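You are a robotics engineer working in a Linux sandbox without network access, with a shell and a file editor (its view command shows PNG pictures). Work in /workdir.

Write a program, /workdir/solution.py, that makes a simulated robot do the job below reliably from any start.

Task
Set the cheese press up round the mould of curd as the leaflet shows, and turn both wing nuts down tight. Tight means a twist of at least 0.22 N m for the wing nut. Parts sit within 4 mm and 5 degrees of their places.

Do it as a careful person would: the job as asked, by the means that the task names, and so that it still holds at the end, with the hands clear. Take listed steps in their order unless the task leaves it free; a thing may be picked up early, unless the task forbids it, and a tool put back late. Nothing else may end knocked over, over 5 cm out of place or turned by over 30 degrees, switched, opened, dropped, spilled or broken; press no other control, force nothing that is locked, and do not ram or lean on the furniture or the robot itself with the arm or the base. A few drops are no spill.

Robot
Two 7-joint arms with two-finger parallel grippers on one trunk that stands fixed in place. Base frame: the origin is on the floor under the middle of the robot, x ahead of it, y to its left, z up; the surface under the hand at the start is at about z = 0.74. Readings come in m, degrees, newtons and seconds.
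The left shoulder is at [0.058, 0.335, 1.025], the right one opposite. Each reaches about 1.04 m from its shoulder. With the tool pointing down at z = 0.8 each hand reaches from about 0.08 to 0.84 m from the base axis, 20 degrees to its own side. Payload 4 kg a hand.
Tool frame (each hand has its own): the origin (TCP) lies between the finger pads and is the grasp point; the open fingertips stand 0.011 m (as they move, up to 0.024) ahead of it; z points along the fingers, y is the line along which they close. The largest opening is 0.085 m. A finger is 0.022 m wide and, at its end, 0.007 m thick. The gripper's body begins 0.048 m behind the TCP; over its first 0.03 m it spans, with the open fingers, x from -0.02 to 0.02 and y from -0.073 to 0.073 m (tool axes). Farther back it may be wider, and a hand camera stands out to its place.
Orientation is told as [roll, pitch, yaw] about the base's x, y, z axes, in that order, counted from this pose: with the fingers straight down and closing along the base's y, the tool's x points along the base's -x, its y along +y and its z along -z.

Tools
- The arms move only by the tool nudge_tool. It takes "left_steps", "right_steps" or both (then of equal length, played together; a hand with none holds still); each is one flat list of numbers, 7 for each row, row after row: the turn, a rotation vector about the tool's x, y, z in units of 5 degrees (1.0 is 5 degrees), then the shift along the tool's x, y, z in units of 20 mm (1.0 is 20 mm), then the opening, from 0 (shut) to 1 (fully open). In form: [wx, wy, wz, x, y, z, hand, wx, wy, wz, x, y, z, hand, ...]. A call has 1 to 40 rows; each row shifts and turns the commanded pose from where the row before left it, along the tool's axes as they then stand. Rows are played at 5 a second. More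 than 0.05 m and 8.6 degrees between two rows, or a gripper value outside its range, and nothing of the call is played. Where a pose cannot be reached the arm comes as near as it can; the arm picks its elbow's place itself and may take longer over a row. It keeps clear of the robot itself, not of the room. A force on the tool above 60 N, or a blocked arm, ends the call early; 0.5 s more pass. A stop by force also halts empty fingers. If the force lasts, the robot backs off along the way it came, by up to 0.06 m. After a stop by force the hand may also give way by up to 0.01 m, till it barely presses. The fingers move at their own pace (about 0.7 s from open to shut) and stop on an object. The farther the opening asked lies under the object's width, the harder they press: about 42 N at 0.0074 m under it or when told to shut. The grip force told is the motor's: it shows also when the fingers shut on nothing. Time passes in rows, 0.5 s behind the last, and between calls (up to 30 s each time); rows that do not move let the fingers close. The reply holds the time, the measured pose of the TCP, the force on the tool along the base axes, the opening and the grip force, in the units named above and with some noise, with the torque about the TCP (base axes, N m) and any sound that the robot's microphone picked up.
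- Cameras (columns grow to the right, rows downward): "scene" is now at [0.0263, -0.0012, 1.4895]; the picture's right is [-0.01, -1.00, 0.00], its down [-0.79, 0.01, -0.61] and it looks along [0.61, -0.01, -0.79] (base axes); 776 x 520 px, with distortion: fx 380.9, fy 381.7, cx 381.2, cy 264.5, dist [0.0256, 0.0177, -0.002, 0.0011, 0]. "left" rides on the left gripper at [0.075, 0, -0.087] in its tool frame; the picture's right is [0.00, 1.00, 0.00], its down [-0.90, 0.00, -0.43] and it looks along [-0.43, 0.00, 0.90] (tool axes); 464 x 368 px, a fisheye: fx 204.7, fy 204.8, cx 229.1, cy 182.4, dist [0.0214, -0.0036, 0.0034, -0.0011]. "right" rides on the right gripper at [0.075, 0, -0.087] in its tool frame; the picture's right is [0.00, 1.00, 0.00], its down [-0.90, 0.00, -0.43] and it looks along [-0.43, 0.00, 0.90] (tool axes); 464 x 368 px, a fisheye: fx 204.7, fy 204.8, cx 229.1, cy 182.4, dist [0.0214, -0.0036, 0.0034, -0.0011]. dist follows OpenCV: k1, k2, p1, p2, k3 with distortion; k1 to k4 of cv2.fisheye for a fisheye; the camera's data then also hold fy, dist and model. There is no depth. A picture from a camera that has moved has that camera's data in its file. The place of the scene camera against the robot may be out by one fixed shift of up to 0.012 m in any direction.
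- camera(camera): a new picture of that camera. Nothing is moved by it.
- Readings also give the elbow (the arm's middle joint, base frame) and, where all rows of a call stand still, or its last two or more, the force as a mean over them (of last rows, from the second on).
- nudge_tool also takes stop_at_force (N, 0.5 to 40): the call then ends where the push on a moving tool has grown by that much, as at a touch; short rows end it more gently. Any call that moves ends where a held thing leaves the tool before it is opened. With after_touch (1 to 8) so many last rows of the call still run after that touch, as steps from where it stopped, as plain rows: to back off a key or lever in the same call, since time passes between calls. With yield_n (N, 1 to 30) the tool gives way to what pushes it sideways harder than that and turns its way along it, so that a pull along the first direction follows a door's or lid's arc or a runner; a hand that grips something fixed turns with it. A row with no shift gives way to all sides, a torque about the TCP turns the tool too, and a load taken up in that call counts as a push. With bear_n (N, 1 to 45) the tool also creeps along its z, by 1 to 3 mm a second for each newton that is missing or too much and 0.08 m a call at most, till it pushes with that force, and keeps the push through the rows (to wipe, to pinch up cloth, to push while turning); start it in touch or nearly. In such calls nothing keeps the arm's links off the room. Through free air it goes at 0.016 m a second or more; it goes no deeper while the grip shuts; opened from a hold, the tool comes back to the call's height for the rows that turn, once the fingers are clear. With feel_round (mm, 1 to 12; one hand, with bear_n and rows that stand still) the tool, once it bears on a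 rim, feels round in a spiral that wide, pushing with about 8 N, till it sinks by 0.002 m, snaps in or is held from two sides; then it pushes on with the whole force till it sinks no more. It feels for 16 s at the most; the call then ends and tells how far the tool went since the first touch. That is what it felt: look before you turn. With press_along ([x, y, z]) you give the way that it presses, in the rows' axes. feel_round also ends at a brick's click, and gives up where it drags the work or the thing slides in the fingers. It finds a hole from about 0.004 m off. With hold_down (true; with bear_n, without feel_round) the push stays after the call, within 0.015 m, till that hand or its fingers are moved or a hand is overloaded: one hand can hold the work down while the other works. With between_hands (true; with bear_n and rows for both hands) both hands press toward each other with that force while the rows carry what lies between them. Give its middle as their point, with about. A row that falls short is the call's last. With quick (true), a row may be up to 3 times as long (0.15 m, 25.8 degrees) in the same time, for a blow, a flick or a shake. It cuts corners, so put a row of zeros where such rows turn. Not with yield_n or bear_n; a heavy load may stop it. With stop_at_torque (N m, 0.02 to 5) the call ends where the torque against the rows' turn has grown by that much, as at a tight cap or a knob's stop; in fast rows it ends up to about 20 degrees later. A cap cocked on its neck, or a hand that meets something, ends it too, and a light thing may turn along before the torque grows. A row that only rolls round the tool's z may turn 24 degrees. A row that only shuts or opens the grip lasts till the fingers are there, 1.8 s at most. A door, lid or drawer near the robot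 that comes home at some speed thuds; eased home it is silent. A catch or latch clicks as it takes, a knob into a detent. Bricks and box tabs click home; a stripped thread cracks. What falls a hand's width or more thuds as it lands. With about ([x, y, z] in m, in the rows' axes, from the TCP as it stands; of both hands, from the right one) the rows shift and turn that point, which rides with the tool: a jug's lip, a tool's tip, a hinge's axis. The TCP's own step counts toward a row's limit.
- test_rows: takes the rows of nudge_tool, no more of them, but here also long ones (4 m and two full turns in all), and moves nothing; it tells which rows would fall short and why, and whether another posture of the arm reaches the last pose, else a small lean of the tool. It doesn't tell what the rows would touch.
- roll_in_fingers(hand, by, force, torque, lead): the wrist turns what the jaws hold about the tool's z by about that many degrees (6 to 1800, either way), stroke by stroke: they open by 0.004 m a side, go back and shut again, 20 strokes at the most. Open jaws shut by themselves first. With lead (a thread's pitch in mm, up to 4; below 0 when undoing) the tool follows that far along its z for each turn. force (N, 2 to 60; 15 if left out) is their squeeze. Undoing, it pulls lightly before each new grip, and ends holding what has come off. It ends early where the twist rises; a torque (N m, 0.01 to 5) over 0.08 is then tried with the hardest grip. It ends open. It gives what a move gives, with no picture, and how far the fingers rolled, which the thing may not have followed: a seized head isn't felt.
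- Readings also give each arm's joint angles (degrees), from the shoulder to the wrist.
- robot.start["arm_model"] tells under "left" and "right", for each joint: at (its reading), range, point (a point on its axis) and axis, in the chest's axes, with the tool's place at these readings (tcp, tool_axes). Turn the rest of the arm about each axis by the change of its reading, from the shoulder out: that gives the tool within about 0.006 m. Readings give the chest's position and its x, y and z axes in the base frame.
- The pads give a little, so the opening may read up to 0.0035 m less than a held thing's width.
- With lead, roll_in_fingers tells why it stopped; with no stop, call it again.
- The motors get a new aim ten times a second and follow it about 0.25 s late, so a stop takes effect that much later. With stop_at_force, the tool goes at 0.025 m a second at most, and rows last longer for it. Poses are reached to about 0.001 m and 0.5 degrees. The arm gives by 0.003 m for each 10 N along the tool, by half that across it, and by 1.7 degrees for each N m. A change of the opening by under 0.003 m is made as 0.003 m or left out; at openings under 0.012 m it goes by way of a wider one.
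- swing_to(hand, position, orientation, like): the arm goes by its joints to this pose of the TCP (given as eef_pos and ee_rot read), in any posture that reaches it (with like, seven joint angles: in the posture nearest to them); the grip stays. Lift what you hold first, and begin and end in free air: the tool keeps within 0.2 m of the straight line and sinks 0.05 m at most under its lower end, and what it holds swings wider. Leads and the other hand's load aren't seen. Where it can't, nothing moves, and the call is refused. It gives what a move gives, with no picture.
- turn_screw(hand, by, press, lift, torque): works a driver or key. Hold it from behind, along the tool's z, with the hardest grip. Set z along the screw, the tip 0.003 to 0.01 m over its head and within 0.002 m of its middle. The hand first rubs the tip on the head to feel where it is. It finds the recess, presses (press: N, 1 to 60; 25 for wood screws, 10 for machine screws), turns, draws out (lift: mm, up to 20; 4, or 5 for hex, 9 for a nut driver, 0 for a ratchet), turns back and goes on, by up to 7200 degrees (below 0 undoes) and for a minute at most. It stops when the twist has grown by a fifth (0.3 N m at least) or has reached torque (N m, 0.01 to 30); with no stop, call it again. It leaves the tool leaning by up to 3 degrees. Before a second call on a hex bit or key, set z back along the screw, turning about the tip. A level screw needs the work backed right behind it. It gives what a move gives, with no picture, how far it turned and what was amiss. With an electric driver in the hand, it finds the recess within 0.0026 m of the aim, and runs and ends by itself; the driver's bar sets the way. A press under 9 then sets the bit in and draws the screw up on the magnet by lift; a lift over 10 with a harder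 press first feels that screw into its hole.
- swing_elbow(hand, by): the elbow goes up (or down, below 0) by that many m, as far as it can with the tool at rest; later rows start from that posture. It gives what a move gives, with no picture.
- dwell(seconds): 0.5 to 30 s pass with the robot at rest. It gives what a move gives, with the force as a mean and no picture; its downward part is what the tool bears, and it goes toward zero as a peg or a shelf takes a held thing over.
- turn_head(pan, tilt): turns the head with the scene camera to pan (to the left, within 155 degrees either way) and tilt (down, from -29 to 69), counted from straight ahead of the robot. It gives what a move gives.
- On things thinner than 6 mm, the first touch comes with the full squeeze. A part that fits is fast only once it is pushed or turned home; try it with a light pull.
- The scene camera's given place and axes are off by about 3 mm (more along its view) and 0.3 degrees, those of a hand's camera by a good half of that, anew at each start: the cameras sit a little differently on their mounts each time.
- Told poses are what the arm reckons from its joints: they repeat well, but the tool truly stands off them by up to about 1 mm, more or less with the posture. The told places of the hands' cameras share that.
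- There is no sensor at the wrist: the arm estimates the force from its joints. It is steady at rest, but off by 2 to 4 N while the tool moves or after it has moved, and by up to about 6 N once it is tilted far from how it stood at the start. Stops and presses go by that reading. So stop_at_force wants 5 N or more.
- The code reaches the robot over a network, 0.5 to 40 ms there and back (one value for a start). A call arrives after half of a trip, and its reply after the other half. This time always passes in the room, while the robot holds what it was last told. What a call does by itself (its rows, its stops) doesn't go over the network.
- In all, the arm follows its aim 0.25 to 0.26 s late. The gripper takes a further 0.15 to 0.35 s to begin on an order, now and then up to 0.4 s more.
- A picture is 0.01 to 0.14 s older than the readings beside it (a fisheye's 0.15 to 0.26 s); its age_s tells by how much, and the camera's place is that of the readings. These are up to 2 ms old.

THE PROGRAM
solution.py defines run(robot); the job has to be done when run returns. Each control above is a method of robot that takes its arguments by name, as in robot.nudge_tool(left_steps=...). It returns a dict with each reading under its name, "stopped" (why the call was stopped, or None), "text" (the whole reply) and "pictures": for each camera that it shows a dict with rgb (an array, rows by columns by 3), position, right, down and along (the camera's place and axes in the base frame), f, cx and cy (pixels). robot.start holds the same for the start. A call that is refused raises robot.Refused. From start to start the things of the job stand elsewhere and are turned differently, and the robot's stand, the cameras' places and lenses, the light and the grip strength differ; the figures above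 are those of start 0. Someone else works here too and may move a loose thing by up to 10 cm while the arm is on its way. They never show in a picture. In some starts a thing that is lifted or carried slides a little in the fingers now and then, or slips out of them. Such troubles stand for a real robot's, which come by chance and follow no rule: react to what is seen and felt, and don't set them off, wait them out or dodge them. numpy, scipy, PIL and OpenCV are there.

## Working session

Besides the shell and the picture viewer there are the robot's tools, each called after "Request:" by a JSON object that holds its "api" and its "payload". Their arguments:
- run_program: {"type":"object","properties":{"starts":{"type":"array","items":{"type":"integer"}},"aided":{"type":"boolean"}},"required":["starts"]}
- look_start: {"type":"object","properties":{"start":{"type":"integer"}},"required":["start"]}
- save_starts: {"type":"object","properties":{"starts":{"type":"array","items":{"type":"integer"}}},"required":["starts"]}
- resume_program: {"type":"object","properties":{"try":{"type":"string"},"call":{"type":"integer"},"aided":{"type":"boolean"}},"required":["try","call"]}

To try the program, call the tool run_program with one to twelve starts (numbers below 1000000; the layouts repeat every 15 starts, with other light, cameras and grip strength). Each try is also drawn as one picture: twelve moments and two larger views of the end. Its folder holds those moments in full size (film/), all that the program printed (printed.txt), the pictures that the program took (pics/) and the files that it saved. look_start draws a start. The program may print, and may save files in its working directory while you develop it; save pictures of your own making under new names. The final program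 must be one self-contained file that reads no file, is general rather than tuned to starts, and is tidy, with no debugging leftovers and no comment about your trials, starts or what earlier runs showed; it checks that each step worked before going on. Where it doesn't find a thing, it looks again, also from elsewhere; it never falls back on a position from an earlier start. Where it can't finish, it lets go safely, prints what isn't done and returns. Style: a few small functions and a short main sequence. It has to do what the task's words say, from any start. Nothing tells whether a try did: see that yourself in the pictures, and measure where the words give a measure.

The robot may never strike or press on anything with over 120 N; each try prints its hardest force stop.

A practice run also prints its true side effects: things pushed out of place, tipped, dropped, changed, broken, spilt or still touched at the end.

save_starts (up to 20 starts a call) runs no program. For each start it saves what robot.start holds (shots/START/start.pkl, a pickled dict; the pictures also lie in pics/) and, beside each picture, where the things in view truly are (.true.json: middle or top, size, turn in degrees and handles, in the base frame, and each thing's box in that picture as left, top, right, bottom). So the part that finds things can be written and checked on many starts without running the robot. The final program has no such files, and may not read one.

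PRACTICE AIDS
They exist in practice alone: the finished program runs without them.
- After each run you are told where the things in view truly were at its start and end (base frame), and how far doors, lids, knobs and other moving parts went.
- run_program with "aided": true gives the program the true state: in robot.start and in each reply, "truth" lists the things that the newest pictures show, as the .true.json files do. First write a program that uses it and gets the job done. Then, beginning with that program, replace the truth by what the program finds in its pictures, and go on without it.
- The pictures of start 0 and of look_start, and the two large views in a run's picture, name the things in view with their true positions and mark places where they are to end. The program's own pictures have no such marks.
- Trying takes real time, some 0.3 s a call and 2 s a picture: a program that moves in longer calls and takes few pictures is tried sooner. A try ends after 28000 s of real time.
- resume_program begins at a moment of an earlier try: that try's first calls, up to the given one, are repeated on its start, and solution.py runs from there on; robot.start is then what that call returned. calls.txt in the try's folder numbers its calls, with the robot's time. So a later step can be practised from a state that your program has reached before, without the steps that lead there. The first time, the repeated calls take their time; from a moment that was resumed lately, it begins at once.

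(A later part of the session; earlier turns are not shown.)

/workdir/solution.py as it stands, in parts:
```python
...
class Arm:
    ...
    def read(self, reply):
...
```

```bash
cd /workdir; cat src/c0_outline.py src/c_parts.py src/d_view.py
```

```text
# ---------------------------------------------------------------- outlines
# An outline is an array of points, each with its tangent and the way that the surface beside it faces.

def ring(radius, z, outward=0.0, upward=1.0, x=0.0):
    out = level(np.linspace(0, 360, int(20 + 1200 * radius), endpoint=False))
    return np.stack([radius * out + [x, 0, z], np.cross(UP, out), outward * out + upward * UP], 1)


def path(corners, z, step=0.001, foot=False):
    """Straight edges from corner to corner, anticlockwise."""
    rows = []
    for a, b in zip(corners, corners[1:]):
        a, b = np.array([*a, z]), np.array([*b, z])
        count = int(np.ceil(np.linalg.norm(b - a) / step))
        face = np.cross(unit(b - a), UP) - 0.15 * UP if foot else UP
        rows += [(a + (b - a) * (k + 0.5) / count, unit(b - a), face) for k in range(count)]
    return np.array(rows)


def line(start, end, face, count):
    start, end = np.array(start), np.array(end)
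    return np.array([(point, unit(end - start), face) for point in np.linspace(start, end, count + 2)[1:-1]])


def rectangle(x, y, z, step, foot=False):
    return path([(x, y), (-x, y), (-x, -y), (x, -y), (x, y)], z, step, foot)


def drum(radius, height, *rings):
    return np.vstack([ring(radius, height), ring(radius, 0, 1, -0.0015 / height), *rings])


def cup(radius, inner, height):
    """Only those edges of a thin wall that stand against something else."""
    return np.vstack([ring(radius, height, -1, 0.0015 / height), ring(inner, height, 1, 0),
                      ring(radius, 0, 1, -0.0015 / height)])


def bar(width, height):
    return np.vstack([rectangle(0.1079, width / 2, height, 0.004), rectangle(0.1079, width / 2, 0, 0.004, foot=True),
                      ring(0.0051, height, x=ROD_SPAN), ring(0.0051, height, x=-ROD_SPAN)])


def mirrored(outline, signs):
    return np.vstack([outline, outline * signs])


def carried(outline, frame):
    outline = outline @ frame[:3, :3].T
    outline[:, 0] += frame[:3, 3]
    return outline


WING = np.array([(-7.2, 8.3), (-5, 16), (4, 20.5), (11, 19), (11, 12.5), (1.5, 8.3)]) / 1000
LYING_NUT_OUTLINE = mirrored(np.vstack([path(WING, 0.0103), path([(-0.011, 0.008), (-0.011, 0)], 0.014),
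                                        path([(0.0005, 0.007), (0.0005, 0)], 0.014)]), [1, -1, 1])
NUT_FOOT = carried(np.vstack([ring(0.008, 0), ring(0.0045, 0)]), pose([-0.011, 0, 0], 0, -90))
TIPPED_NUT_OUTLINE = carried(np.vstack([mirrored(path(WING, 0.002), [1, -1, 1]), NUT_FOOT]), pose(UP * 0.0074, 0, 33))
WING_EDGES = np.vstack([line((0.0083, 0.0018, 0.0125), (0.0125, 0.0018, 0.022), (-1, 0, 0.45), 6),
                        line((0.0125, 0.0018, 0.022), (0.019, 0.0018, 0.022), UP, 7),
                        line((0.019, 0.0018, 0.022), (0.0205, 0.0018, 0.015), (1, 0, 0.2), 3),
                        line((0.019, 0, 0.022), (0.019, 0.0018, 0.022), UP, 2)])
NUT_OUTLINE = np.vstack([ring(0.0077, 0.0115), ring(0.0046, 0.0115), ring(0.0044, 0, -1, 0.05),
                         mirrored(mirrored(WING_EDGES, [1, -1, 1]), [-1, 1, 1])])
COLLAR_OUTLINE = drum(0.0106, 0.009, ring(0.0046, 0, -1, 0.05), ring(0.0049, 0.009, 1, -0.05))
SPRING_OUTLINE = drum(0.009, 0.031, ring(0.0059, 0.031), ring(0.0059, 0.002, -1, -0.05))
COILS = [line((x, -0.006, 0.017), (x, 0.006, 0.017), UP, 6) for x in np.arange(-5, 6) * 0.0027]
LYING_SPRING_OUTLINE = np.vstack([rectangle(0.016, 0.009, 0.009, 0.0015), *COILS])
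DISH_OUTLINE = np.vstack([ring(0.0638, 0.020), ring(0.0606, 0.020)])
BOARD_OUTLINE = rectangle(0.1145, 0.0795, BOARD - TABLE - 0.002, 0.004)
PAD_EDGES = np.array([[(9, 43, 11.4), (-11, 43, 11.4)], [(-11, 43, 10.4), (-11, 43, -21.6)],
                      [(11, 44, 9.4), (11, 44, -22.6)], [(11, 49.6, -0.6), (11, 49.6, -22.6)],
                      [(11, 44, -26.4), (11, 49.6, -26.4)], [(11, 43, 8), (11, 49.6, 8)]]) / 1000
OPEN_PADS_OUTLINE = mirrored(np.vstack([line(*edge, -UP, 16) for edge in PAD_EDGES]), [1, -1, 1])


# ---------------------------------------------------------------- parts and plans

@dataclass(eq=False)
class Kind:
    """A sort of part. Its frame lies in the middle of its foot, x along its length."""
    name: str
    outline: np.ndarray
    radius: float
    height: float
    tint: tuple = None          # log red/green, log green/blue and log brightness, against the table; None is steel
    count: int = 1
    length: float = 0.0         # half the length of a part that is not round
    symmetry: int = 15          # a turn by so many degrees changes nothing
    seat: float = 0.0           # the height of its foot in the finished press
    entry: float = ROD_TIP      # the height at which its foot would strike something if it came down amiss
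    width: float = 0.0          # what the fingers close on
    across: float = 0.0         # the same crosswise, for a part that may have to be brought nearer
    leeway: float = 0.004       # by how much a good grip may differ from the width
    bite: float = 0.0012        # the height of the fingertips over its foot
    gap: float = 0.020          # how much wider the fingers open
    grips: tuple = ((0, 0),)
    heading: int = 0            # the way that the fingers lean, in its frame
    tilts: tuple = (25, 12, 37, 48)
    least: float = 0.38         # the least score of a true sighting
    stood: np.ndarray = None    # for a part on its side: its frame when it has been stood up on the origin


@dataclass(eq=False)
class Part:
    kind: Kind
    frame: np.ndarray
    score: float = 1.0

    @property
    def place(self):
        return self.frame[:3, 3]


def on_side(kind):
    """A round part that has fallen over."""
    half, radius = kind.height / 2, kind.radius
    return Kind(kind.name, rectangle(half, radius, radius, 0.0015), max(half, radius), 2 * radius, symmetry=180,
                width=kind.width, across=kind.height, bite=0.0015, tilts=(-30, -38, 0, 25, 40),
                stood=pose([0, 0, max(half, 0.011)], 0, -90) @ pose([0, 0, -radius]))


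BASE = Kind('press base', BOARD_OUTLINE, 0.080, 0.030, (0.26, 0.30, 0.45), length=0.115, symmetry=180, least=0.33)
ROD = Kind('rod', ring(0.0032, ROD_TIP - TABLE), 0.005, ROD_TIP - TABLE)
DISH = Kind('whey dish', DISH_OUTLINE, 0.064, 0.020, (-0.51, -0.48, -0.1),
            seat=BOARD, entry=BOARD + 0.012, width=0.003, bite=0.009, gap=0.013,
            grips=((0, 0.0622), (0, -0.0622)), tilts=(15, 28, 40))
MOULD = Kind('cheese mould', cup(0.0482, 0.0455, 0.060), 0.048, 0.060, (0.07, 0.18, 0.6),
             seat=BOARD + 0.004, entry=BOARD + 0.020, width=0.003, bite=0.042, gap=0.016,
             grips=((0, 0.0467), (0, -0.0467)), tilts=(15, 28, 40))
DISC = Kind('pressing disc', drum(0.0442, 0.008, ring(0.0093, 0.031)), 0.044, 0.031, (0.17, 0.68, 0.5),
            seat=BOARD + 0.038, entry=BOARD + 0.064, width=0.020, bite=0.013)
BLOCK = Kind('pusher block', drum(0.0205, 0.036), 0.021, 0.036, (0.97, 0.24, -0.5),
             seat=BOARD + 0.048, entry=BOARD + 0.069, width=0.041, bite=0.012)
WOOD_BAR = Kind('wooden bar', bar(0.0336, 0.018), 0.017, 0.018, (0.32, 0.19, -0.25), length=0.108, symmetry=180,
                seat=BOARD + 0.084, width=0.034, bite=0.003, tilts=(20, 10), least=0.32)
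SPRING = Kind('spring', SPRING_OUTLINE, 0.0095, 0.032, (-0.54, 0.49, -0.85), count=2,
              seat=BOARD + 0.102, width=0.019, bite=0.012, least=0.3)
METAL_BAR = Kind('metal bar', bar(0.0273, 0.010), 0.014, 0.010, length=0.108, symmetry=180,
                 seat=BOARD + 0.134, width=0.028, tilts=(20, 10, 30))
COLLAR = Kind('brass collar', COLLAR_OUTLINE, 0.0105, 0.009, (0.27, 0.7, -0.3), count=2,
              seat=BOARD + 0.144, width=0.021)
NUT = Kind('wing nut', NUT_OUTLINE, 0.0083, 0.022, count=2, length=0.021, symmetry=180,
           seat=BOARD + 0.160, width=0.0166, across=0.041, bite=0.002, tilts=(20, 10, 30))
ORDER = [DISH, MOULD, DISC, BLOCK, WOOD_BAR, SPRING, METAL_BAR, COLLAR, NUT]
LYING_NUT = replace(on_side(NUT), outline=LYING_NUT_OUTLINE, radius=0.021, symmetry=360, width=0.042,
                    across=0.016, bite=-0.0012, gap=0.016, grips=((0.003, 0),))
LYING = {SPRING: [replace(on_side(SPRING), outline=LYING_SPRING_OUTLINE)], COLLAR: [on_side(COLLAR)],
         NUT: [LYING_NUT, replace(LYING_NUT, outline=TIPPED_NUT_OUTLINE)]}

AWKWARD, IMPOSSIBLE = 14, 300       # costs of a plan
CAMERA = [0.075, 0, -0.087]
FINGER = np.array([[0.006, 0.004, -0.005, 0.005], [-0.006, 0.004, -0.005, 0.005],
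                   [0.0, 0.009, -0.025, 0.012], [0.0, 0.018, -0.050, 0.015]])
BODY = np.array([[0, 0.05, -0.068, 0.022], [0, -0.05, -0.068, 0.022], [0, 0, -0.07, 0.024], [0, 0, -0.11, 0.042],
                 [0, 0, -0.16, 0.047], [0, 0, -0.21, 0.047], [0, 0, -0.26, 0.047], [0, 0, -0.31, 0.05],
                 [0.075, 0, -0.10, 0.026], [0.05, 0.025, -0.165, 0.03], [0.05, -0.025, -0.165, 0.03]])


def hold_at(point, heading, tilt, width):
    """The tool over a point, with the fingers' lowest corner at the point's height."""
    tool, lean = tool_pose([0, 0, 0], heading, tilt), np.sin(np.radians(tilt))
    end = apply(tool, [-0.014 * lean, 0, fingertip(width)])
    return shifted(tool, point + UP * (0.011 - 0.014 * abs(lean)) * abs(lean) - end)


def holds(kind):
    """The ways to hold a part, as tool poses in its frame; the favoured ones come first."""
    leans = [(kind.heading, tilt) for tilt in kind.tilts]
    if kind.stood is not None:
        leans = [(180, 60), (180, 52)] + leans + [(180, tilt) for tilt in (0, 25, 40)]
    return [(hold_at(np.array([*grip, kind.bite]), heading, tilt, kind.width), 0.4 * rank + heading % 180 / 10)
            for rank, (heading, tilt) in enumerate(leans) for grip in kind.grips]


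def fetching(kind):
    """A kind as it may be held only to be brought nearer: from any side, and with the hand leaning far out."""
    lengthwise = replace(kind, gap=0.024, tilts=(25, 35, 45, 0, 55), stood=None)
    crosswise = replace(lengthwise, width=kind.across, leeway=0.008, bite=0.003, grips=((0, 0),))
    return [replace(way, heading=heading) for way, heading in zip([lengthwise, crosswise] * 2, (0, 90, 180, 270))]


def spins(frame, step):
    return [frame @ pose(yaw=yaw) for yaw in range(0, 360, step)]


def posts(part):
    """A part as upright cylinders: rows of x, y, radius, top."""
    kind = part.kind
    end = max(kind.length - kind.radius, 0)
    return [[*apply(part.frame, [x, 0, 0])[:2], kind.radius, part.place[2] + kind.height]
            for x in np.linspace(-end, end, 1 + 2 * int(end / 0.012))]


def bulk(part):
    """Points whose hull holds a part."""
    points = part.kind.outline[:, 0]
    return apply(part.frame, np.vstack([points, points * [1, 1, 0]]))


def lookout(kind, goal, hold):
    """The tool's pose for the last look at a part's place; for a rod, with the camera over its tip."""
    ahead, aside = apply(hold, CAMERA)[0], (0, 0)
    if kind.length > 0.05:
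        aside = ROD_SPAN - ahead, np.copysign(kind.radius + 0.011, -goal[0, 1])
    elif kind.entry == ROD_TIP:
        aside = -max(ahead, kind.radius + 0.018, kind.length + 0.014), 0
    return goal @ pose([*aside, kind.entry + 0.012 - kind.seat]) @ hold


def hover(tool):
    """From where the hand's camera sees what the tool is about to take."""
    return shifted(tool @ pose([0, 0, -0.04]), UP * 0.04)


def crowding(tool, opening, obstacles):
    """How near the hand comes to the obstacles and the table (0 is well clear)."""
    finger = FINGER + [0, opening / 2, fingertip(opening), 0]
    balls = np.vstack([BODY, finger, finger * [1, -1, 1, 1]])
    centres = apply(tool, balls[:, :3])
    aside = np.linalg.norm(centres[:, None, :2] - obstacles[:, :2], axis=-1) - obstacles[:, 2]
    clear = np.hypot(np.maximum(aside, 0), np.maximum(centres[:, 2:] - obstacles[:, 3], 0)).min(1)
    clear[:len(BODY)] = np.minimum(clear, centres[:, 2] - TABLE)[:len(BODY)]
    return beyond(0.014, clear - balls[:, 3], 0.004).sum()


def overlook(arms, place, obstacles):
    """The arm and its tool's pose for a look straight down on a place."""
    choices = [(arm, hover(tool_pose(place + UP * 0.02, heading, 25))) for arm in arms for heading in range(0, 360, 30)]
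    return min(choices, key=lambda c: crowding(c[1], OPEN, obstacles) + c[0].best_posture(c[1])[1])


@dataclass
class Plan:
    """How a part is moved: the hold is the tool's pose in the part's frame."""
    cost: float
    kind: Kind
    arm: Arm
    hold: np.ndarray
    source: np.ndarray
    goal: np.ndarray


def end_cost(arm, kind, hold, frame, opening, obstacles):
    """How awkward or cramped it is to take or leave a part in a frame, and how often that has failed."""
    others = obstacles[(np.linalg.norm(obstacles[:, :2] - frame[:2, 3], axis=1) > 0.006)
                       & (obstacles[:, 3] > frame[2, 3] + 0.002)]
    before = lookout(kind, frame, hold) if frame[2, 3] > BOARD - 0.001 else shifted(frame @ hold, UP * 0.03)
    failures = sum(np.linalg.norm((frame @ hold - tool) * [1, 1, 1, 5]) < 0.15 for tool in arm.failed_grips)
    return 12 * failures + max(crowding(tool, opening, others) + arm.best_posture(tool)[1]
                               for tool in (frame @ hold, before))


def plan_move(arms, kinds, frame, goals, obstacles):
    """Chooses the arm, the hold and the turn of a part at both ends."""
    best = Plan(IMPOSSIBLE, *[None] * 5)
    for arm, kind in product(arms, kinds):
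        sources = spins(frame, kind.symmetry)
        for hold, liking in holds(kind):
            take = [liking + end_cost(arm, kind, hold, end, kind.width + kind.gap, obstacles) for end in sources]
            if goals and min(take) < best.cost:
                put = [end_cost(arm, kind, hold, end, kind.width + 0.008, obstacles) for end in goals]
                if min(take) + min(put) < best.cost:
                    best = Plan(min(take) + min(put), kind, arm, hold, sources[np.argmin(take)], goals[np.argmin(put)])
    return best


# ---------------------------------------------------------------- pictures

class View:
    """A picture with its camera's model, corrected for the error of its mount."""

    def __init__(self, picture, tool=None, mount_error=None):
        self.picture, self.tool = picture, tool
        self.rgb = picture['rgb'].astype(np.float32)
        self.clear = np.ones(self.rgb.shape[:2], np.float32)
        self.mount(mount_error)

    def hide(self, points):
        """Leaves out the part of the picture that a convex thing covers."""
        blot(self.clear, self.project(points), 1)

    def without(self, parts):
        view = copy(self)
        view.clear = self.clear.copy()
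        for part in parts:
            view.hide(bulk(part))
        return view

    def hide_hand(self, opening):
        y, z = opening / 2, fingertip(opening)
        pad = [(y + 0.001, z), (y + 0.008, z), (y + 0.014, z - 0.012), (y + 0.016, z - 0.04), (y + 0.001, z - 0.04)]
        link = [(y + 0.002, z - 0.038), (y + 0.016, z - 0.032), (y + 0.03, z - 0.045), (0.07, -0.085), (0.006, -0.085)]
        body = [(0.0, -0.05), (0.04, -0.05), (0.06, -0.1), (0.0, -0.1)]
        for side in (1, -1):
            for half, corners in ((0.011, pad), (0.015, link), (0.018, body)):
                self.hide(apply(self.tool, [(x, side * y, z) for x in (-half, half) for y, z in corners]))
        rows, columns = np.indices(self.clear.shape)
        self.clear[np.hypot(columns - self.picture['cx'], rows - self.picture['cy']) > 1.07 * self.picture['f']] = 0

    def mount(self, error):
        left, _, right = np.linalg.svd([self.picture[axis] for axis in ('right', 'down', 'along')])
        self.axes, self.centre = left @ right, np.array(self.picture['position'])
        if error is not None:
            self.centre = self.centre + self.tool[:3, :3] @ error[:3]
            self.axes = Rotation.from_rotvec(self.tool[:3, :3] @ error[3:]).apply(self.axes)
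        return self

    def project(self, points):
        p = self.picture
        x, y, z = np.moveaxis((points - self.centre) @ self.axes.T, -1, 0)
        if p['model'] == 'fisheye':
            radius = np.hypot(x, y) + 1e-12
            angle = np.arctan2(radius, z)
            scale = angle * np.polyval([*p['dist'][::-1], 1], angle ** 2) / radius
            u, v = x * scale, y * scale
        else:
            k1, k2, p1, p2, k3 = p['dist']
            x, y = x / np.maximum(z, 1e-3), y / np.maximum(z, 1e-3)
            r2 = x * x + y * y
            scale = np.polyval([k3, k2, k1, 1], np.minimum(r2, 3))
            u = x * scale + 2 * p1 * x * y + p2 * (r2 + 2 * x * x)
            v = y * scale + 2 * p2 * x * y + p1 * (r2 + 2 * y * y)
        return np.stack([u * p['f'] + p['cx'], v * p['fy'] + p['cy']], -1) - 0.5

    @cached_property
    def edges(self):
        """The colour gradients' tensor at twice the picture's size, on a scale that ignores the exposure."""
        image = cv2.resize(np.sqrt(self.rgb + 8), None, fx=2, fy=2, interpolation=cv2.INTER_CUBIC)
        image = cv2.GaussianBlur(image / np.sqrt(np.percentile(self.rgb, 70) + 8), (0, 0), 1.2)
        gx, gy = (cv2.Sobel(image, cv2.CV_32F, *d, scale=0.25) for d in ((1, 0), (0, 1)))
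        return np.stack([(gx * gx).mean(-1), (gx * gy).mean(-1), (gy * gy).mean(-1)], -1)

    def edge_strength(self, pixels, normals):
        """How sharply the picture changes along the normals, less what it does across them."""
        xx, xy, yy = np.moveaxis(sample(self.edges, 2 * pixels + 0.5), -1, 0)
        along = xx * normals[..., 0] ** 2 + 2 * xy * normals[..., 0] * normals[..., 1] + yy * normals[..., 1] ** 2
        return np.maximum(np.sqrt(np.abs(along)) - np.sqrt(np.abs(xx + yy - along)), 0) * sample(self.clear, pixels)

    def trace(self, outline, frame):
        """The points of an outline that face the camera, and their normals in the picture."""
        points = apply(frame, outline[:, 0])
        tangents, faces = (outline[:, k] @ frame[:3, :3].T for k in (1, 2))
        shown = np.sum(faces * (self.centre - points), 1) > 0
        along = self.project(points + 1e-4 * tangents) - self.project(points)
        return outline[shown, 0], unit(along[shown, ::-1] * [1, -1])

    def match(self, outline, frame, shifts=np.zeros((1, 3))):
        """How well an outline lies on the picture's edges (0 to 1), for each of some small shifts."""
        points, normals = self.trace(outline, frame)
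        pixels = self.project(apply(frame, points) + 1e-4 * np.eye(4, 3)[:, None])
        pixels = np.float32(pixels[3] + np.tensordot(shifts, (pixels[:3] - pixels[3]) / 1e-4, 1))
        strength = self.edge_strength(pixels, np.float32(normals))
        seen = np.maximum(sample(self.clear, pixels).sum(1), 0.2 * len(points))
        return np.sum(strength / (strength + 0.04), 1) / seen

    def shows(self, outline, frame):
        """The share of an outline that is in plain view."""
        return sample(self.clear, self.project(apply(frame, outline[None, :, 0]))).mean()

    def nearest_edges(self, outline, frame, reach):
        """For the points of an outline: the edge found within reach pixels, and its weight."""
        points, normals = self.trace(outline, frame)
        pixels, steps = self.project(apply(frame, points)), np.arange(-reach, reach + 0.01, 0.125)
        strength = self.edge_strength(pixels[:, None] + steps[:, None] * normals[:, None], normals[:, None])
        peaks = np.zeros_like(strength)
        peaks[:, 1:-1] = strength[:, 1:-1] * (strength[:, 1:-1] >= np.maximum(strength[:, 2:], strength[:, :-2]))
        best = (peaks * np.exp(-(steps / reach) ** 2)).argmax(1)
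        height = peaks[np.arange(len(best)), best]
        return points, normals, pixels + steps[best, None] * normals, height / (height + 0.04)


def sample(image, pixels):
    pixels = np.clip(pixels, -9, 9999).astype(np.float32)
    return cv2.remap(image, pixels[..., 0], pixels[..., 1], cv2.INTER_LINEAR)


def blot(image, points, margin):
    hull = cv2.convexHull(np.int32(np.round(points)))
    cv2.fillConvexPoly(image, hull, 0.0)
    cv2.polylines(image, [hull], True, 0.0, 2 * margin)


def adjust(scene, doubt, start):
    """Least squares on edges. scene(x) gives a view, an outline and its frame; doubt is the usual size of each x."""
    doubt = np.array(doubt, float)
    x = np.divide(start, doubt, out=0 * doubt, where=doubt > 0)
    for reach in (2.0, 1.4, 1.0):
        view, outline, frame = scene(x * doubt)
        points, normals, edges, weights = view.nearest_edges(outline, frame, reach)

        def misfit(x):
            view, _, frame = scene(x * doubt)
            errors = weights * np.sum((view.project(apply(frame, points)) - edges) * normals, 1) / (0.2 * reach)
            return np.r_[softened(errors) / 2, 2 * softened(x / 2)]

        x = least_squares(misfit, x, max_nfev=15).x
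    return x * doubt


def softened(errors):
    return np.sign(errors) * np.sqrt(np.log1p(errors ** 2))


def fit(view, outline, frame, reach, doubt, turns=((0, 0, 0),)):
    """Lays an outline on the picture: within reach of a frame along its axes, and near one of some turns of it."""
    pixel = np.linalg.norm(frame[:3, 3] - view.centre) / view.picture['f']
    steps = pixel, pixel, 0.0015
    grids = [np.arange(-int(far / step), int(far / step) + 1) * step for far, step in zip(reach, steps)]
    shifts = np.stack(np.meshgrid(*grids), -1).reshape(-1, 3)
    changes = np.array([[*shift, *turn] for turn in np.radians(turns) for shift in shifts])
    matches = np.concatenate([view.match(outline, moved(frame, [0, 0, 0, *turn]), shifts @ frame[:3, :3].T)
                              for turn in np.radians(turns)])
    unlikely = np.sum(softened(changes / (np.array(doubt) + 1e-9) / 2) ** 2, 1)
    start = changes[(matches - 0.02 * unlikely).argmax()]
    frame = moved(frame, adjust(lambda x: (view, outline, moved(frame, x)), doubt, start))
    return frame, view.match(outline, frame)[0]


def fit_flat(view, part, reach, yaws=(0,)):
    """Fits a part that stands level at a known height."""
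    doubt = [reach / 2, reach / 2, 0, 0, 0, np.radians(np.ptp(yaws))]
    return fit(view, part.kind.outline, part.frame, (reach, reach, 0), doubt, [(0, 0, yaw) for yaw in yaws])


def fit_held(view, kind, hold):
    """Fits a part in the fingers, where it may have slid, swung or drooped."""
    grip = apply(hold, [0, 0, 0.016])
    outline = kind.outline - [grip, [0, 0, 0], [0, 0, 0]]
    droops = (-4, -2, 0, 2, 4) if abs(grip[1]) > 0.02 else (0,)
    yaws = (-10, -5, 0, 5, 10) if kind is NUT else (0,)
    doubt = [0.0015, 0.0004, 0.0006, 0.006 * len(droops), 0.012, 0.008 * len(yaws) * (kind.length > 0)]
    frame, match = fit(view, outline, view.tool @ np.linalg.inv(hold) @ pose(grip), (0.008, 0.001, 0.008), doubt,
                       list(product(droops, (-9, -6, -3, 0, 3, 6, 9), yaws)))
    return frame @ pose(-grip), match


def mount_error_of(picture, tool):
    """How far a hand's camera sits off its told place, from where it sees the open finger pads."""
    view = View(picture, tool)
    shifts = np.mgrid[-5:5.1:0.5, -5:5.1:0.5, -7:7.1:1].reshape(3, -1).T / 1000
    rough = np.r_[-shifts[view.match(OPEN_PADS_OUTLINE, tool, shifts @ tool[:3, :3].T).argmax()], 0, 0, 0]
    return rough + adjust(lambda x: (view.mount(rough + x), OPEN_PADS_OUTLINE, tool), [0.002] * 6, np.zeros(6))
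```

```bash
cd /workdir; cat src/e_find.py src/f_bench.py
```

```text
# ---------------------------------------------------------------- finding things

CELL = 0.0025
CELLS = np.dstack(np.meshgrid(np.arange(0.2, 1.2, CELL), np.arange(-0.75, 0.75, CELL), [TABLE], indexing='ij'))


def likeness(tint, nominal):
    """How like a nominal tint the tints are (0 to 1); they may well be paler or deeper."""
    hue, spread = np.array(nominal[:2]), 0.05 + 0.25 * np.hypot(*nominal[:2])
    depth = np.clip(tint[..., :2] @ hue / (hue @ hue), 0.75, 1.25)
    off = (np.sum((tint[..., :2] - depth[..., None] * hue) ** 2, -1) / spread ** 2
           + ((tint[..., 2] - nominal[2]) / (0.3 + 2.2 * spread)) ** 2)
    return 1 / (1 + off ** 2)


def commonest(colours):
    """The middle of those colours that share the commonest hue."""
    logs = np.log(colours[::len(colours) // 500 + 1])
    alike = np.linalg.norm(np.diff(logs)[:, None] - np.diff(logs), axis=-1) < 0.06
    return np.exp(np.median(logs[alike[alike.sum(1).argmax()]], 0))


def blurred(image, metres):
    return cv2.GaussianBlur(np.float32(image), (0, 0), metres / CELL)


def mean_under(shape, image):
    return cv2.filter2D(np.float32(image), -1, np.float32(shape / shape.sum()), borderType=cv2.BORDER_CONSTANT)


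class Chart:
    """What a view shows of the table, laid out flat, in colours measured against the table's own."""

    def __init__(self, view, table, known):
        self.view = view
        near = np.linalg.norm(CELLS[..., :2] - view.centre[:2], axis=-1) < 1.7 * (view.centre[2] - TABLE)
        window = ndimage.find_objects(near.astype(int))[0]
        self.cells = CELLS[window]
        self.seen = np.float32(near[window] & (sample(view.clear, view.project(self.cells)) > 0.9))
        for part in known:
            self.claim(part)
        self.table_colour = commonest(self.colours(0)[(self.seen > 0) & table[window]])
        self.flat = self.tint(0.005)
        self.bare = (np.linalg.norm(self.flat[..., :2], axis=-1) < 0.1) & (abs(self.flat[..., 2] + 0.3) < 0.75)

    def colours(self, height):
        return blurred(sample(self.view.rgb, self.view.project(self.cells + UP * height)), 0.0015) + 6

    def tint(self, height):
        r, g, b = np.moveaxis(np.log(self.colours(height) / self.table_colour), -1, 0)
        return np.dstack([r - g, g - b, (r + g + b) / 3])

    def claim(self, part):
        """Leaves out as much of the table as a known part covers."""
        rays = bulk(part) - self.view.centre
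        ends = self.view.centre + rays * ((TABLE + 0.005 - self.view.centre[2]) / np.minimum(rays[:, 2:], -0.02))
        blot(self.seen, (ends - self.cells[0, 0])[:, 1::-1] / CELL, 3)

    def tall_things(self, base):
        """Large bright things behind the press, such as the leaflet, as posts that rise away from their edges."""
        offset = self.cells - base[:3, 3]
        covered = ~self.bare & (self.flat[..., 2] > -0.6) & (self.seen > 0) & (offset[..., 0] > 0.08)
        depth = ndimage.distance_transform_edt(ndimage.binary_fill_holes(blurred(covered, 0.008) > 0.45)) * CELL
        depth *= ndimage.maximum_filter(depth, 25) > 0.02
        chosen = ((depth > 0) & (depth < 0.12) & (abs(offset[..., 1]) < SIDE_ROOM))[::6, ::6]
        places, depth = self.cells[::6, ::6][chosen], depth[::6, ::6][chosen]
        return np.column_stack([places[:, :2], 0.008 + 0 * depth, np.minimum(TABLE + 0.04 + 4 * depth, TABLE + 0.27)])

    def spots(self, kind):
        """The likeliest places for a kind: its colour within its shape, and bare table all round."""
        if kind.tint:
            alike, plain = likeness(self.tint(kind.height / 2), kind.tint), self.bare
        else:
            contrast = blurred(np.hypot(*np.gradient(self.flat[..., 2])) * self.seen, 0.005)
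            grey = np.linalg.norm(blurred(self.flat, 0.004)[..., :2] - 0.04, axis=-1) < 0.12
            alike, plain = grey * np.clip(contrast / 0.05 - 0.3, 0, 1), self.bare & (contrast < 0.05)
        alike, plain = alike * self.seen, np.where(self.seen, plain, 0.7)
        long = kind.length > 0.05
        radius, margin = kind.radius if long or kind.tint else 0.016, 0.012 + 0.5 * kind.height
        reach = int((np.hypot(kind.length, radius) + margin) / CELL) + 4
        x, y = np.mgrid[-reach:reach + 1, -reach:reach + 1] * CELL
        yaws, scores = np.arange(0, 180, 6 if long else 180), []
        for c, s, _ in level(yaws):
            out = (np.maximum(abs(c * x + s * y) - kind.length, abs(c * y - s * x) - radius) if long
                   else np.hypot(x, y) - radius)
            scores.append(mean_under(out < 0, alike) * mean_under(abs(out - margin) < 0.005, plain))
        score, turn = np.max(scores, 0), np.argmax(scores, 0)
        smooth = blurred(score, kind.height / 4)
        peaks = np.argwhere((smooth == ndimage.maximum_filter(smooth, 21)) & (score > 0.15))
        found = [Part(kind, pose(self.cells[i, j], yaws[turn[i, j]]), score[i, j]) for i, j in peaks]
        return sorted(found, key=lambda part: -part.score)[:2]

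    def examine(self, spot):
        """Lays the outline on a spot; the score then tells of both colour and shape."""
        parts = []
        for part in ways_to_lie(spot):
            kind = part.kind
            yaws = np.arange(-9, 10, 1.5) if kind.length > 0.05 else np.arange(0, max(kind.symmetry - 15, 1), 10)
            frame, match = fit_flat(self.view, part, 0.009 + kind.height / 5 + kind.length / 7, yaws)
            in_view = min(1, self.view.shows(kind.outline, frame) / 0.6)
            parts.append(Part(kind, frame, part.score * match * in_view * np.sqrt(spot.score)))
        return max(parts, key=lambda part: part.score)


def ways_to_lie(spot):
    """How a part may lie on a spot: as it should, on its side, or for a bar with one end propped up."""
    kind = spot.kind
    ways = [Part(way, spot.frame) for way in (kind, *LYING.get(kind, ()))]
    if kind in (WOOD_BAR, METAL_BAR):
        ways += [Part(kind, spot.frame @ pose(UP * kind.length * np.sin(np.radians(abs(pitch))), 0, pitch), 0.85)
                 for pitch in (-13, -9, -5, 5, 9, 13)]
    return ways


def find(charts, kind, expected=None):
    """The best sighting of a kind, or None. One that lies where it is expected counts for more."""
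    parts = [chart.examine(spot) for chart in charts for spot in chart.spots(kind)]
    for part in parts:
        part.score += 0.15 * bool(expected and np.linalg.norm(part.place - expected.place) < 0.015)
    return max((part for part in parts if part.score > kind.least), key=lambda part: part.score, default=None)


# ---------------------------------------------------------------- what is known of the table

VANTAGES = [(-0.09, 0.23), (-0.05, 0.38), (0.03, 0.12), (-0.15, 0.08)]


class Bench:
    """The press, the loose parts and whatever else stands there. Placed parts are kept in the base's frame."""

    def __init__(self, robot):
        self.robot = robot
        self.arms = [Arm(robot, 'left'), Arm(robot, 'right')]
        self.base, self.in_hand, self.stale = None, None, False
        self.loose, self.placed, self.clutter = [], [], np.zeros((0, 4))

    def make_way(self, working=None):
        for arm in self.arms:
            if arm is not working:
                arm.park()

    def rods(self):
        return [Part(ROD, self.base @ pose([x, 0, 0])) for x in (ROD_SPAN, -ROD_SPAN)]

    def stack(self):
        return [Part(part.kind, self.base @ part.frame) for part in self.placed]

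    def obstacles(self, leaving=None):
        parts = [Part(BASE, self.base), *self.rods(), *self.stack(), *self.loose]
        corners = [[*apply(self.base, [sx * x, sy * y, 0])[:2], radius, top] for sx in (1, -1) for sy in (1, -1)
                   for x, y, radius, top in ((0.095, 0.06, 0.024, BOARD), (0.049, 0.049, 0.003, DISH.entry))]
        walls = [[x, self.base[1, 3] + side * (SIDE_ROOM + 0.1), 0.1, 2.0]
                 for x in np.arange(0.2, 1.1, 0.05) for side in (1, -1)]
        return np.vstack([*(posts(part) for part in parts if part is not leaving), corners, walls, self.clutter])

    def chart(self, view, known=()):
        middle = [0.6, 0] if self.base is None else self.base[:2, 3]
        return Chart(view, (abs(CELLS[..., :2] - middle) < [0.2, 0.5]).all(-1), known)

    def press(self):
        return [Part(BASE, self.base), *self.rods(), *self.stack()]

    def find_base(self, views):
        """Searches for the base; of its two like ends, keeps the one that it was known by."""
        found = find([self.chart(view) for view in views], BASE)
        if found:
            end = [0, 1, 0, 0] if self.base is None else self.base[:, 0]
            self.base = max(spins(found.frame, 180), key=lambda frame: frame[:, 0] @ end)
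        return found

    def sight_base(self, view):
        """Corrects the base's place, if enough of it is in view; gives the correction."""
        view, before = view.without(self.stack()), self.base
        if view.shows(BASE.outline, before) > 0.25:
            frame, match = fit_flat(view, Part(BASE, before), 0.007, np.arange(-3, 3.1))
            if match < 0.45:
                self.stale = True
                raise Trouble('the base is not where it was')
            self.base = frame
        return self.base @ np.linalg.inv(before)

    def survey(self, vantage):
        """Finds the base and all loose parts, with the head's camera and both hands'."""
        for arm in self.arms:
            arm.opening = OPEN
        self.make_way()
        scene = View(self.robot.camera(camera='scene')['pictures']['scene'])
        rough = self.find_base([scene])
        middle = [0.6, 0] if self.base is None else self.base[:2, 3]
        views = []
        for arm in self.arms:
            place = [middle[0] + vantage[0], middle[1] + vantage[1] * arm.side, TRAVEL + 0.02]
            arm.travel(arm.lifted(tool_pose(place, 0, 25)))
            views.append(arm.look())
            arm.park()
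        exact = self.find_base(views)
        if self.base is None:
            return
        if rough and exact:
            scene.centre = scene.centre + exact.place - rough.place
        charts = [self.chart(view, self.press()) for view in (scene, *views)]
        self.loose, self.stale = [], False
        for kind in ORDER:
            for _ in range(kind.count - sum(part.kind is kind for part in self.placed)):
                part = find(charts, kind)
                if part:
                    self.loose.append(part)
                    for chart in charts:
                        chart.claim(part)
        self.clutter = charts[0].tall_things(self.base)

    def locate(self, kind):
        """A loose part of a kind; surveys the table from one vantage after another until there is one."""
        for vantage in [*VANTAGES, None]:
            parts = [part for part in self.loose if part.kind.name == kind.name]
            if parts:
                return max(parts, key=lambda part: part.score)
            if vantage:
                self.survey(vantage)
        raise Lost(f'no {kind.name} is to be seen')

    def find_again(self, part, kind, view):
        """Looks for a part from close by, and notes where it is now."""
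        self.loose.remove(part)
        seen = find([self.chart(view, self.press() + self.loose)], kind, part)
        if seen:
            self.loose.append(seen)
        return seen

    def seats(self, kind):
        """The frames in which a part may next be set on the press."""
        free = [x for x in ((ROD_SPAN, -ROD_SPAN) if kind.count == 2 else (0,))
                if not any(part.kind is kind and part.place[0] * x > 0 for part in self.placed)]
        return [frame for x in free
                for frame in spins(self.base @ pose([x, 0, kind.seat - TABLE]), 180 if kind.length > 0.05 else 15)]

    def plan(self, part):
        """Plans a part's way to the press, or stands it up if it is on its side, or else takes it to a handy place."""
        obstacles, kind = self.obstacles(part), part.kind
        goals = self.seats(kind) if kind in ORDER else [frame @ kind.stood for frame in spins(pose(part.place), 15)]
        plan = plan_move(self.arms, [kind], part.frame, goals, obstacles)
        if plan.cost > AWKWARD and kind.across:
            detour = plan_move(self.arms, fetching(kind), part.frame, self.handy_places(obstacles), obstacles)
            plan = detour if detour.cost + AWKWARD < plan.cost else plan
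        if plan.cost >= IMPOSSIBLE:
            self.loose.remove(part)
            raise Trouble(f'the {kind.name} is out of reach')
        return plan

    def handy_places(self, obstacles):
        """Free places beside the press, in line with the nearer shoulder, from which a part is easily taken."""
        frames, middle = [], self.base[:3, 3]
        for (x, turn), y in product([(0.70, 0), (0.64, 0), (0.58, 0), (0.57, 180)], (0.25, 0.32, -0.25, -0.32)):
            place = middle + [np.clip(x - middle[0], -0.14, 0.12), y, 0]
            if min(np.linalg.norm(obstacles[:, :2] - place[:2], axis=1) - obstacles[:, 2]) > 0.06:
                frames.append(pose(place, azimuth_of(self.arms[int(y < 0)].shoulder - place) + turn))
        return frames
```

```bash
cd /workdir; cat src/g_work.py src/h_nuts.py
```

```text
# ---------------------------------------------------------------- moving parts

SEATED = 0.0025         # a part that ends less than this above its seat is home
IN_PLACE = 0.0028


def nearest_spin(part, frame):
    return max(spins(part.frame, part.kind.symmetry), key=lambda spun: spun[:, 0] @ frame[:, 0])


def look_closely(bench, part, kind, arm, tool):
    """Gives the part as seen from a pose near it, unless it has been moved."""
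    bench.make_way(arm)
    arm.opening = min(OPEN, part.kind.width + part.kind.gap + 0.02)
    arm.travel(tool)
    seen = bench.find_again(part, kind, arm.look())
    return seen if seen and np.linalg.norm(seen.place - part.place) < 0.012 else None


def look_down(bench, part, kind):
    return look_closely(bench, part, kind, *overlook(bench.arms, part.place, bench.obstacles(part)))


def approach(bench, kind):
    """Brings a hand over a part, and follows the part if it has been moved. Gives it with a plan for it."""
    for _ in range(6):
        part = bench.locate(kind)
        if part.kind is kind:
            plan = bench.plan(part)
            seen = look_closely(bench, part, kind, plan.arm, hover(plan.source @ plan.hold))
            if seen and seen.kind is kind and nearest_spin(seen, plan.source)[:, 0] @ plan.source[:, 0] > 0.98:
                return seen, replace(plan, source=nearest_spin(seen, plan.source))
            continue
        seen = look_down(bench, part, kind)
        if seen and seen.kind is not kind:
            plan = bench.plan(seen)
            bench.make_way(plan.arm)
            plan.arm.travel(shifted(plan.source @ plan.hold, UP * 0.06))
            return seen, plan
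    raise Trouble(f'the {kind.name} is not where it was seen')


def pick_up(bench, plan, frame):
    arm, kind, tool = plan.arm, plan.kind, frame @ plan.hold
    bench.in_hand, arm.opening = plan, kind.width + kind.gap
    arm.move(shifted(tool, UP * 0.035), step=0.015)
    if arm.lower(tool[2, 3]) > 0.003:
        arm.failed_grips.append(tool)
        raise Trouble(f'something is in the way beside the {kind.name}')
    if kind not in ORDER:
        arm.settle(tool)
    arm.grip(0)
    if not arm.has(kind):
        arm.failed_grips.append(tool)
        let_go(bench)
        raise Trouble(f'the fingers missed the {kind.name}')
    arm.rise(TRAVEL if kind in ORDER else LOW_WAYS[0])


def let_go(bench):
    plan, bench.in_hand = bench.in_hand, None
    plan.arm.grip(min(OPEN, max(plan.arm.width, plan.kind.width) + 0.010))
    plan.arm.rise()


def set_down(bench, frame):
    """Sets the held part on the table."""
    arm, tool = bench.in_hand.arm, frame @ bench.in_hand.hold
    arm.travel(shifted(tool, UP * 0.03), bench.obstacles())
    arm.lower(tool[2, 3] - 0.001)
    let_go(bench)


def put_back(bench):
    """Empties the hand after trouble."""
    plan = bench.in_hand
    if plan and plan.arm.is_empty():
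        let_go(bench)
    elif plan:
        set_down(bench, plan.source)


def sight(bench, plan):
    """Looks at the held part and at its place; gives the tool's pose that brings the one to the other."""
    arm, kind = plan.arm, plan.kind
    view = arm.look()
    if not arm.has(kind):
        raise Trouble(f'the {kind.name} slipped out of the fingers')
    held, _ = fit_held(view, kind, plan.hold)
    view = view.without([Part(kind, held)])
    plan.goal = bench.sight_base(view) @ plan.goal
    tool = plan.goal @ np.linalg.inv(held) @ arm.pose
    if kind.entry == ROD_TIP:
        rod = min(bench.rods(), key=lambda rod: np.linalg.norm(rod.place - view.centre))
        tip, match = fit(view, ROD.outline, rod.frame, (0.002, 0.002, 0), [0.0007, 0.0007, 0, 0, 0, 0])
        tool = shifted(tool, (tip[:3, 3] - rod.place) * (match > 0.5))
    return tool


def work_in(arm, height, feel):
    """Lowers the held part; where it strikes, may feel round for the rod. Tells whether it is home."""
    short = arm.lower(height)
    for _ in range(4 * feel):
        if short > SEATED:
            arm.feel_round()
            short = arm.lower(height)
    return short <= SEATED


def insert(bench, plan):
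    """Brings the held part into its place."""
    arm, kind = plan.arm, plan.kind
    depth = kind.entry - kind.seat
    arm.travel(arm.lifted(lookout(kind, plan.goal, plan.hold)))
    tool = sight(bench, plan)
    for _ in range(4):
        arm.move(lookout(kind, plan.goal, np.linalg.inv(plan.goal) @ tool), step=0.015)
        tool = sight(bench, plan)
        arm.move(shifted(tool, UP * (depth + 0.012)), step=0.015)
        arm.settle(shifted(tool, UP * (depth + 0.005)))
        home = work_in(arm, tool[2, 3] + 0.001, feel=kind.entry == ROD_TIP)
        if not arm.has(kind):
            raise Trouble(f'the {kind.name} slipped out of the fingers')
        if home:
            return
        arm.move(shifted(arm.aim, UP * (tool[2, 3] + depth + 0.012 - arm.aim[2, 3])), step=0.004)
    raise Trouble(f'the {kind.name} does not go into its place')


def inspect(bench, plan, least):
    """Looks down on the part that was let go; gives its frame."""
    arm, kind = plan.arm, plan.kind
    arm.opening = OPEN
    arm.move(arm.lifted(shifted(arm.aim, (plan.goal[:3, 3] - apply(arm.aim, CAMERA)) * [1, 1, 0])))
    view = arm.look()
    yaws = np.arange(-6, 7) * (5 if kind is NUT else 1) if kind.length else [0]
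    frame, match = fit_flat(view, Part(kind, plan.goal), 0.008, yaws)
    if match < least:
        raise Trouble(f'the {kind.name} is not to be seen in its place')
    plan.goal = bench.sight_base(view.without([Part(kind, frame)])) @ plan.goal
    return frame


def deliver(bench, plan):
    """Leaves the held part in its place and gives its frame. One that slips out right above may land there too."""
    least = 0.28
    try:
        insert(bench, plan)
    except Trouble:
        if not plan.arm.is_empty() or np.linalg.norm((plan.goal @ plan.hold - plan.arm.pose)[:2, 3]) > 0.012:
            raise
        least = 0.42
    let_go(bench)
    return inspect(bench, plan, least)


def mount(bench, plan):
    """Sets the held part on the press; one that is not held in place by a rod is set again if it sits askew."""
    for last in (False, False, True):
        frame = deliver(bench, plan)
        if last or plan.kind.entry == ROD_TIP or np.linalg.norm((frame - plan.goal)[:2, 3]) < IN_PLACE:
            return bench.placed.append(Part(plan.kind, np.linalg.inv(bench.base) @ frame))
        plan.arm.move(plan.arm.lifted(frame @ plan.hold))
        pick_up(bench, plan, frame)


def left_in(frame, part, kind):
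    """A part as it is after it has been set down in a frame, where it may have been stood up."""
    if frame[2, 2] > 0.5:
        return Part(part.kind, frame)
    return Part(kind, pose([*apply(frame, UP * kind.radius)[:2], TABLE], azimuth_of(frame[:, 1])))


def install(bench, kind):
    """Fetches one part of a kind and sets it on the press, after standing it up or bringing it nearer if need be."""
    for _ in range(5):
        part, plan = approach(bench, kind)
        pick_up(bench, plan, plan.source)
        bench.loose.remove(part)
        if plan.kind is kind:
            return mount(bench, plan)
        set_down(bench, plan.goal)
        bench.loose.append(left_in(plan.goal, part, kind))
    raise Trouble(f'the {kind.name} does not stay standing')


def persist(step, bench, *arguments):
    """Does a step, and after trouble does it again from empty hands."""
    for left in reversed(range(10)):
        try:
            put_back(bench)
            if bench.stale:
                bench.survey(VANTAGES[left % len(VANTAGES)])
            return step(bench, *arguments)
        except Trouble as trouble:
            if not left:
                raise Lost(trouble) from trouble
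            print(f'Trying again: {trouble}.')


# ---------------------------------------------------------------- turning the nuts

CLEAR = 0.055           # with the fingers this far apart, the wings pass between them
TIGHT = 0.42            # N m, with room for the error of the arm's estimate


@dataclass
class Gear:
    """A way to drive a nut by its wings, half a turn a stroke."""
    opening: float
    play: float         # degrees by which the wings lag the hand
    pace: float         # degrees a row
    limit: float        # a rise of the torque by so many N m stops the hand
    strokes: int


SPINNING = Gear(0.022, 39, 15, 0.7, 10)         # along the free thread, with the fingers clear of the hub
TIGHTENING = Gear(0.014, 22, 1.5, 0.35, 20)     # lightly on the hub, so that they cannot snap to and jerk the press


def over_nut(bench, nut):
    """The arm that turns a nut, and its tool's pose in the middle of a stroke."""
    middle = np.r_[apply(bench.base, [np.sign(nut.place[0]) * ROD_SPAN, 0, 0])[:2], NUT.seat + 0.006]
    choices = []
    for arm, lean in product(bench.arms, (0, 3, 6, 8, 10, 12)):
        tool = tool_pose(middle, azimuth_of(middle - arm.shoulder), lean) @ pose([0, 0, 0.009 - fingertip(NUT.width)])
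        choices.append((arm.best_posture(tool)[1] + lean ** 2 / 4, arm, tool))
    return min(choices, key=lambda choice: choice[0])[1:]


def straddle(bench, nut):
    """Brings open fingers down on both sides of a nut. Gives the arm and its tool's pose."""
    arm, middle = over_nut(bench, nut)
    bench.make_way(arm)
    arm.opening = CLEAR
    arm.travel(shifted(middle, UP * 0.04))
    middle = bench.sight_base(arm.look()) @ middle
    arm.settle(shifted(middle, UP * 0.012))
    if arm.lower(middle[2, 3]) > 0.003:
        raise Trouble('the fingers do not get round a wing nut')
    return arm, middle


def turned(frame, middle):
    """How far a frame is turned on from the middle of a stroke."""
    return azimuth_of((np.linalg.inv(middle) @ frame)[:, 0])


def twist(arm, middle, angle):
    """Turns on to an angle and gives the twist on the nut: by how much the torque drops as the fingers open."""
    for _ in range(3):
        if not arm.roll(angle - turned(arm.aim, middle), 1.5):
            break
    arm.rest()
    loaded = arm.moment[2]
    arm.grip(CLEAR)
    arm.rest()
    return loaded - arm.moment[2]


def take_hold(arm, middle, angle, gear):
    """Shuts the fingers at an angle, and takes up the slack of the joints."""
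    arm.roll(angle - turned(arm.aim, middle), 23)
    arm.settle(middle @ pose(yaw=angle))
    arm.grip(gear.opening)
    arm.roll(2, 1)


def pull_tight(arm, middle, gear):
    """Turns on by small steps as long as the nut resists; tells whether it is tight."""
    stop = turned(arm.aim, middle)
    for further in (3, 5, 7, 9):
        felt = twist(arm, middle, stop + further)
        if felt > TIGHT:
            return True
        take_hold(arm, middle, stop + further - 4, gear)
        if further > 3 and felt < 0.15:
            break
    return False


def stroke(arm, middle, gear):
    """Turns to the end of a stroke, or until the nut is tight, which it tells."""
    for _ in range(16):
        left, before = 90 + gear.play / 2 - turned(arm.aim, middle), arm.moment[2]
        if left < 1:
            break
        stopped = arm.roll(min(left, 40 * gear.pace), gear.pace, stop_at_torque=gear.limit)
        if (stopped or arm.moment[2] - before > gear.limit) and pull_tight(arm, middle, gear):
            return True
    return False


def turn_nut(bench, nut, gear):
    """Turns a nut for a gear's number of strokes, or until it is tight. Gives how far it went."""
    arm, middle = straddle(bench, nut)
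    first, total = -100 - gear.play / 2, 0.0
    for _ in range(gear.strokes):
        wings = first + (turned(bench.base @ nut.frame, middle) - first) % 180
        take_hold(arm, middle, wings, gear)
        try:
            tight = stroke(arm, middle, gear)
        finally:
            arm.grip(CLEAR)
        total += turned(arm.aim, middle) - gear.play - wings
        nut.frame = pose(nut.place, turned(arm.aim @ pose(yaw=-gear.play), bench.base))
        if tight:
            break
    arm.rise()
    if gear is TIGHTENING and not tight:
        raise Lost('a wing nut does not get tight')
    return total


def tighten(bench):
    """Runs both nuts down, then tightens them in turn until neither gives."""
    nuts = [part for part in bench.placed if part.kind is NUT]
    for nut in nuts:
        persist(turn_nut, bench, nut, SPINNING)
    gains = [np.inf]
    for nut in nuts[::-1] * 5:
        gains.append(persist(turn_nut, bench, nut, TIGHTENING))
        if max(gains[-2:]) < 30:
            return
    raise Lost('the wing nuts keep giving')


def run(robot):
    bench = Bench(robot)
    steps = [kind for kind in ORDER for _ in range(kind.count)]
    try:
        for kind in steps:
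            persist(install, bench, kind)
        tighten(bench)
        print('The press is set up and both wing nuts are tight.')
    except (Lost, robot.Refused) as failure:
        undone = [f'placing the {kind.name}' for kind in steps[len(bench.placed):]] + ['tightening the wing nuts']
        print(f'Stopped because {failure}. Not done: {", ".join(undone)}.')
    finally:
        with suppress(Trouble, robot.Refused):
            put_back(bench)
            bench.make_way()
```

```bash
cd /workdir; awk 'length>120{print FILENAME": "FNR}' solution.py; python -m pyflakes solution.py 2>&1 | head; python -c "import ast;ast.parse(open('solution.py').read())"; grep -n "open(\|pickle\|truth" solution.py; cp solution.py sol_038.py; cp -r src src_038
```

```text
python3.13: No module named pyflakes
```

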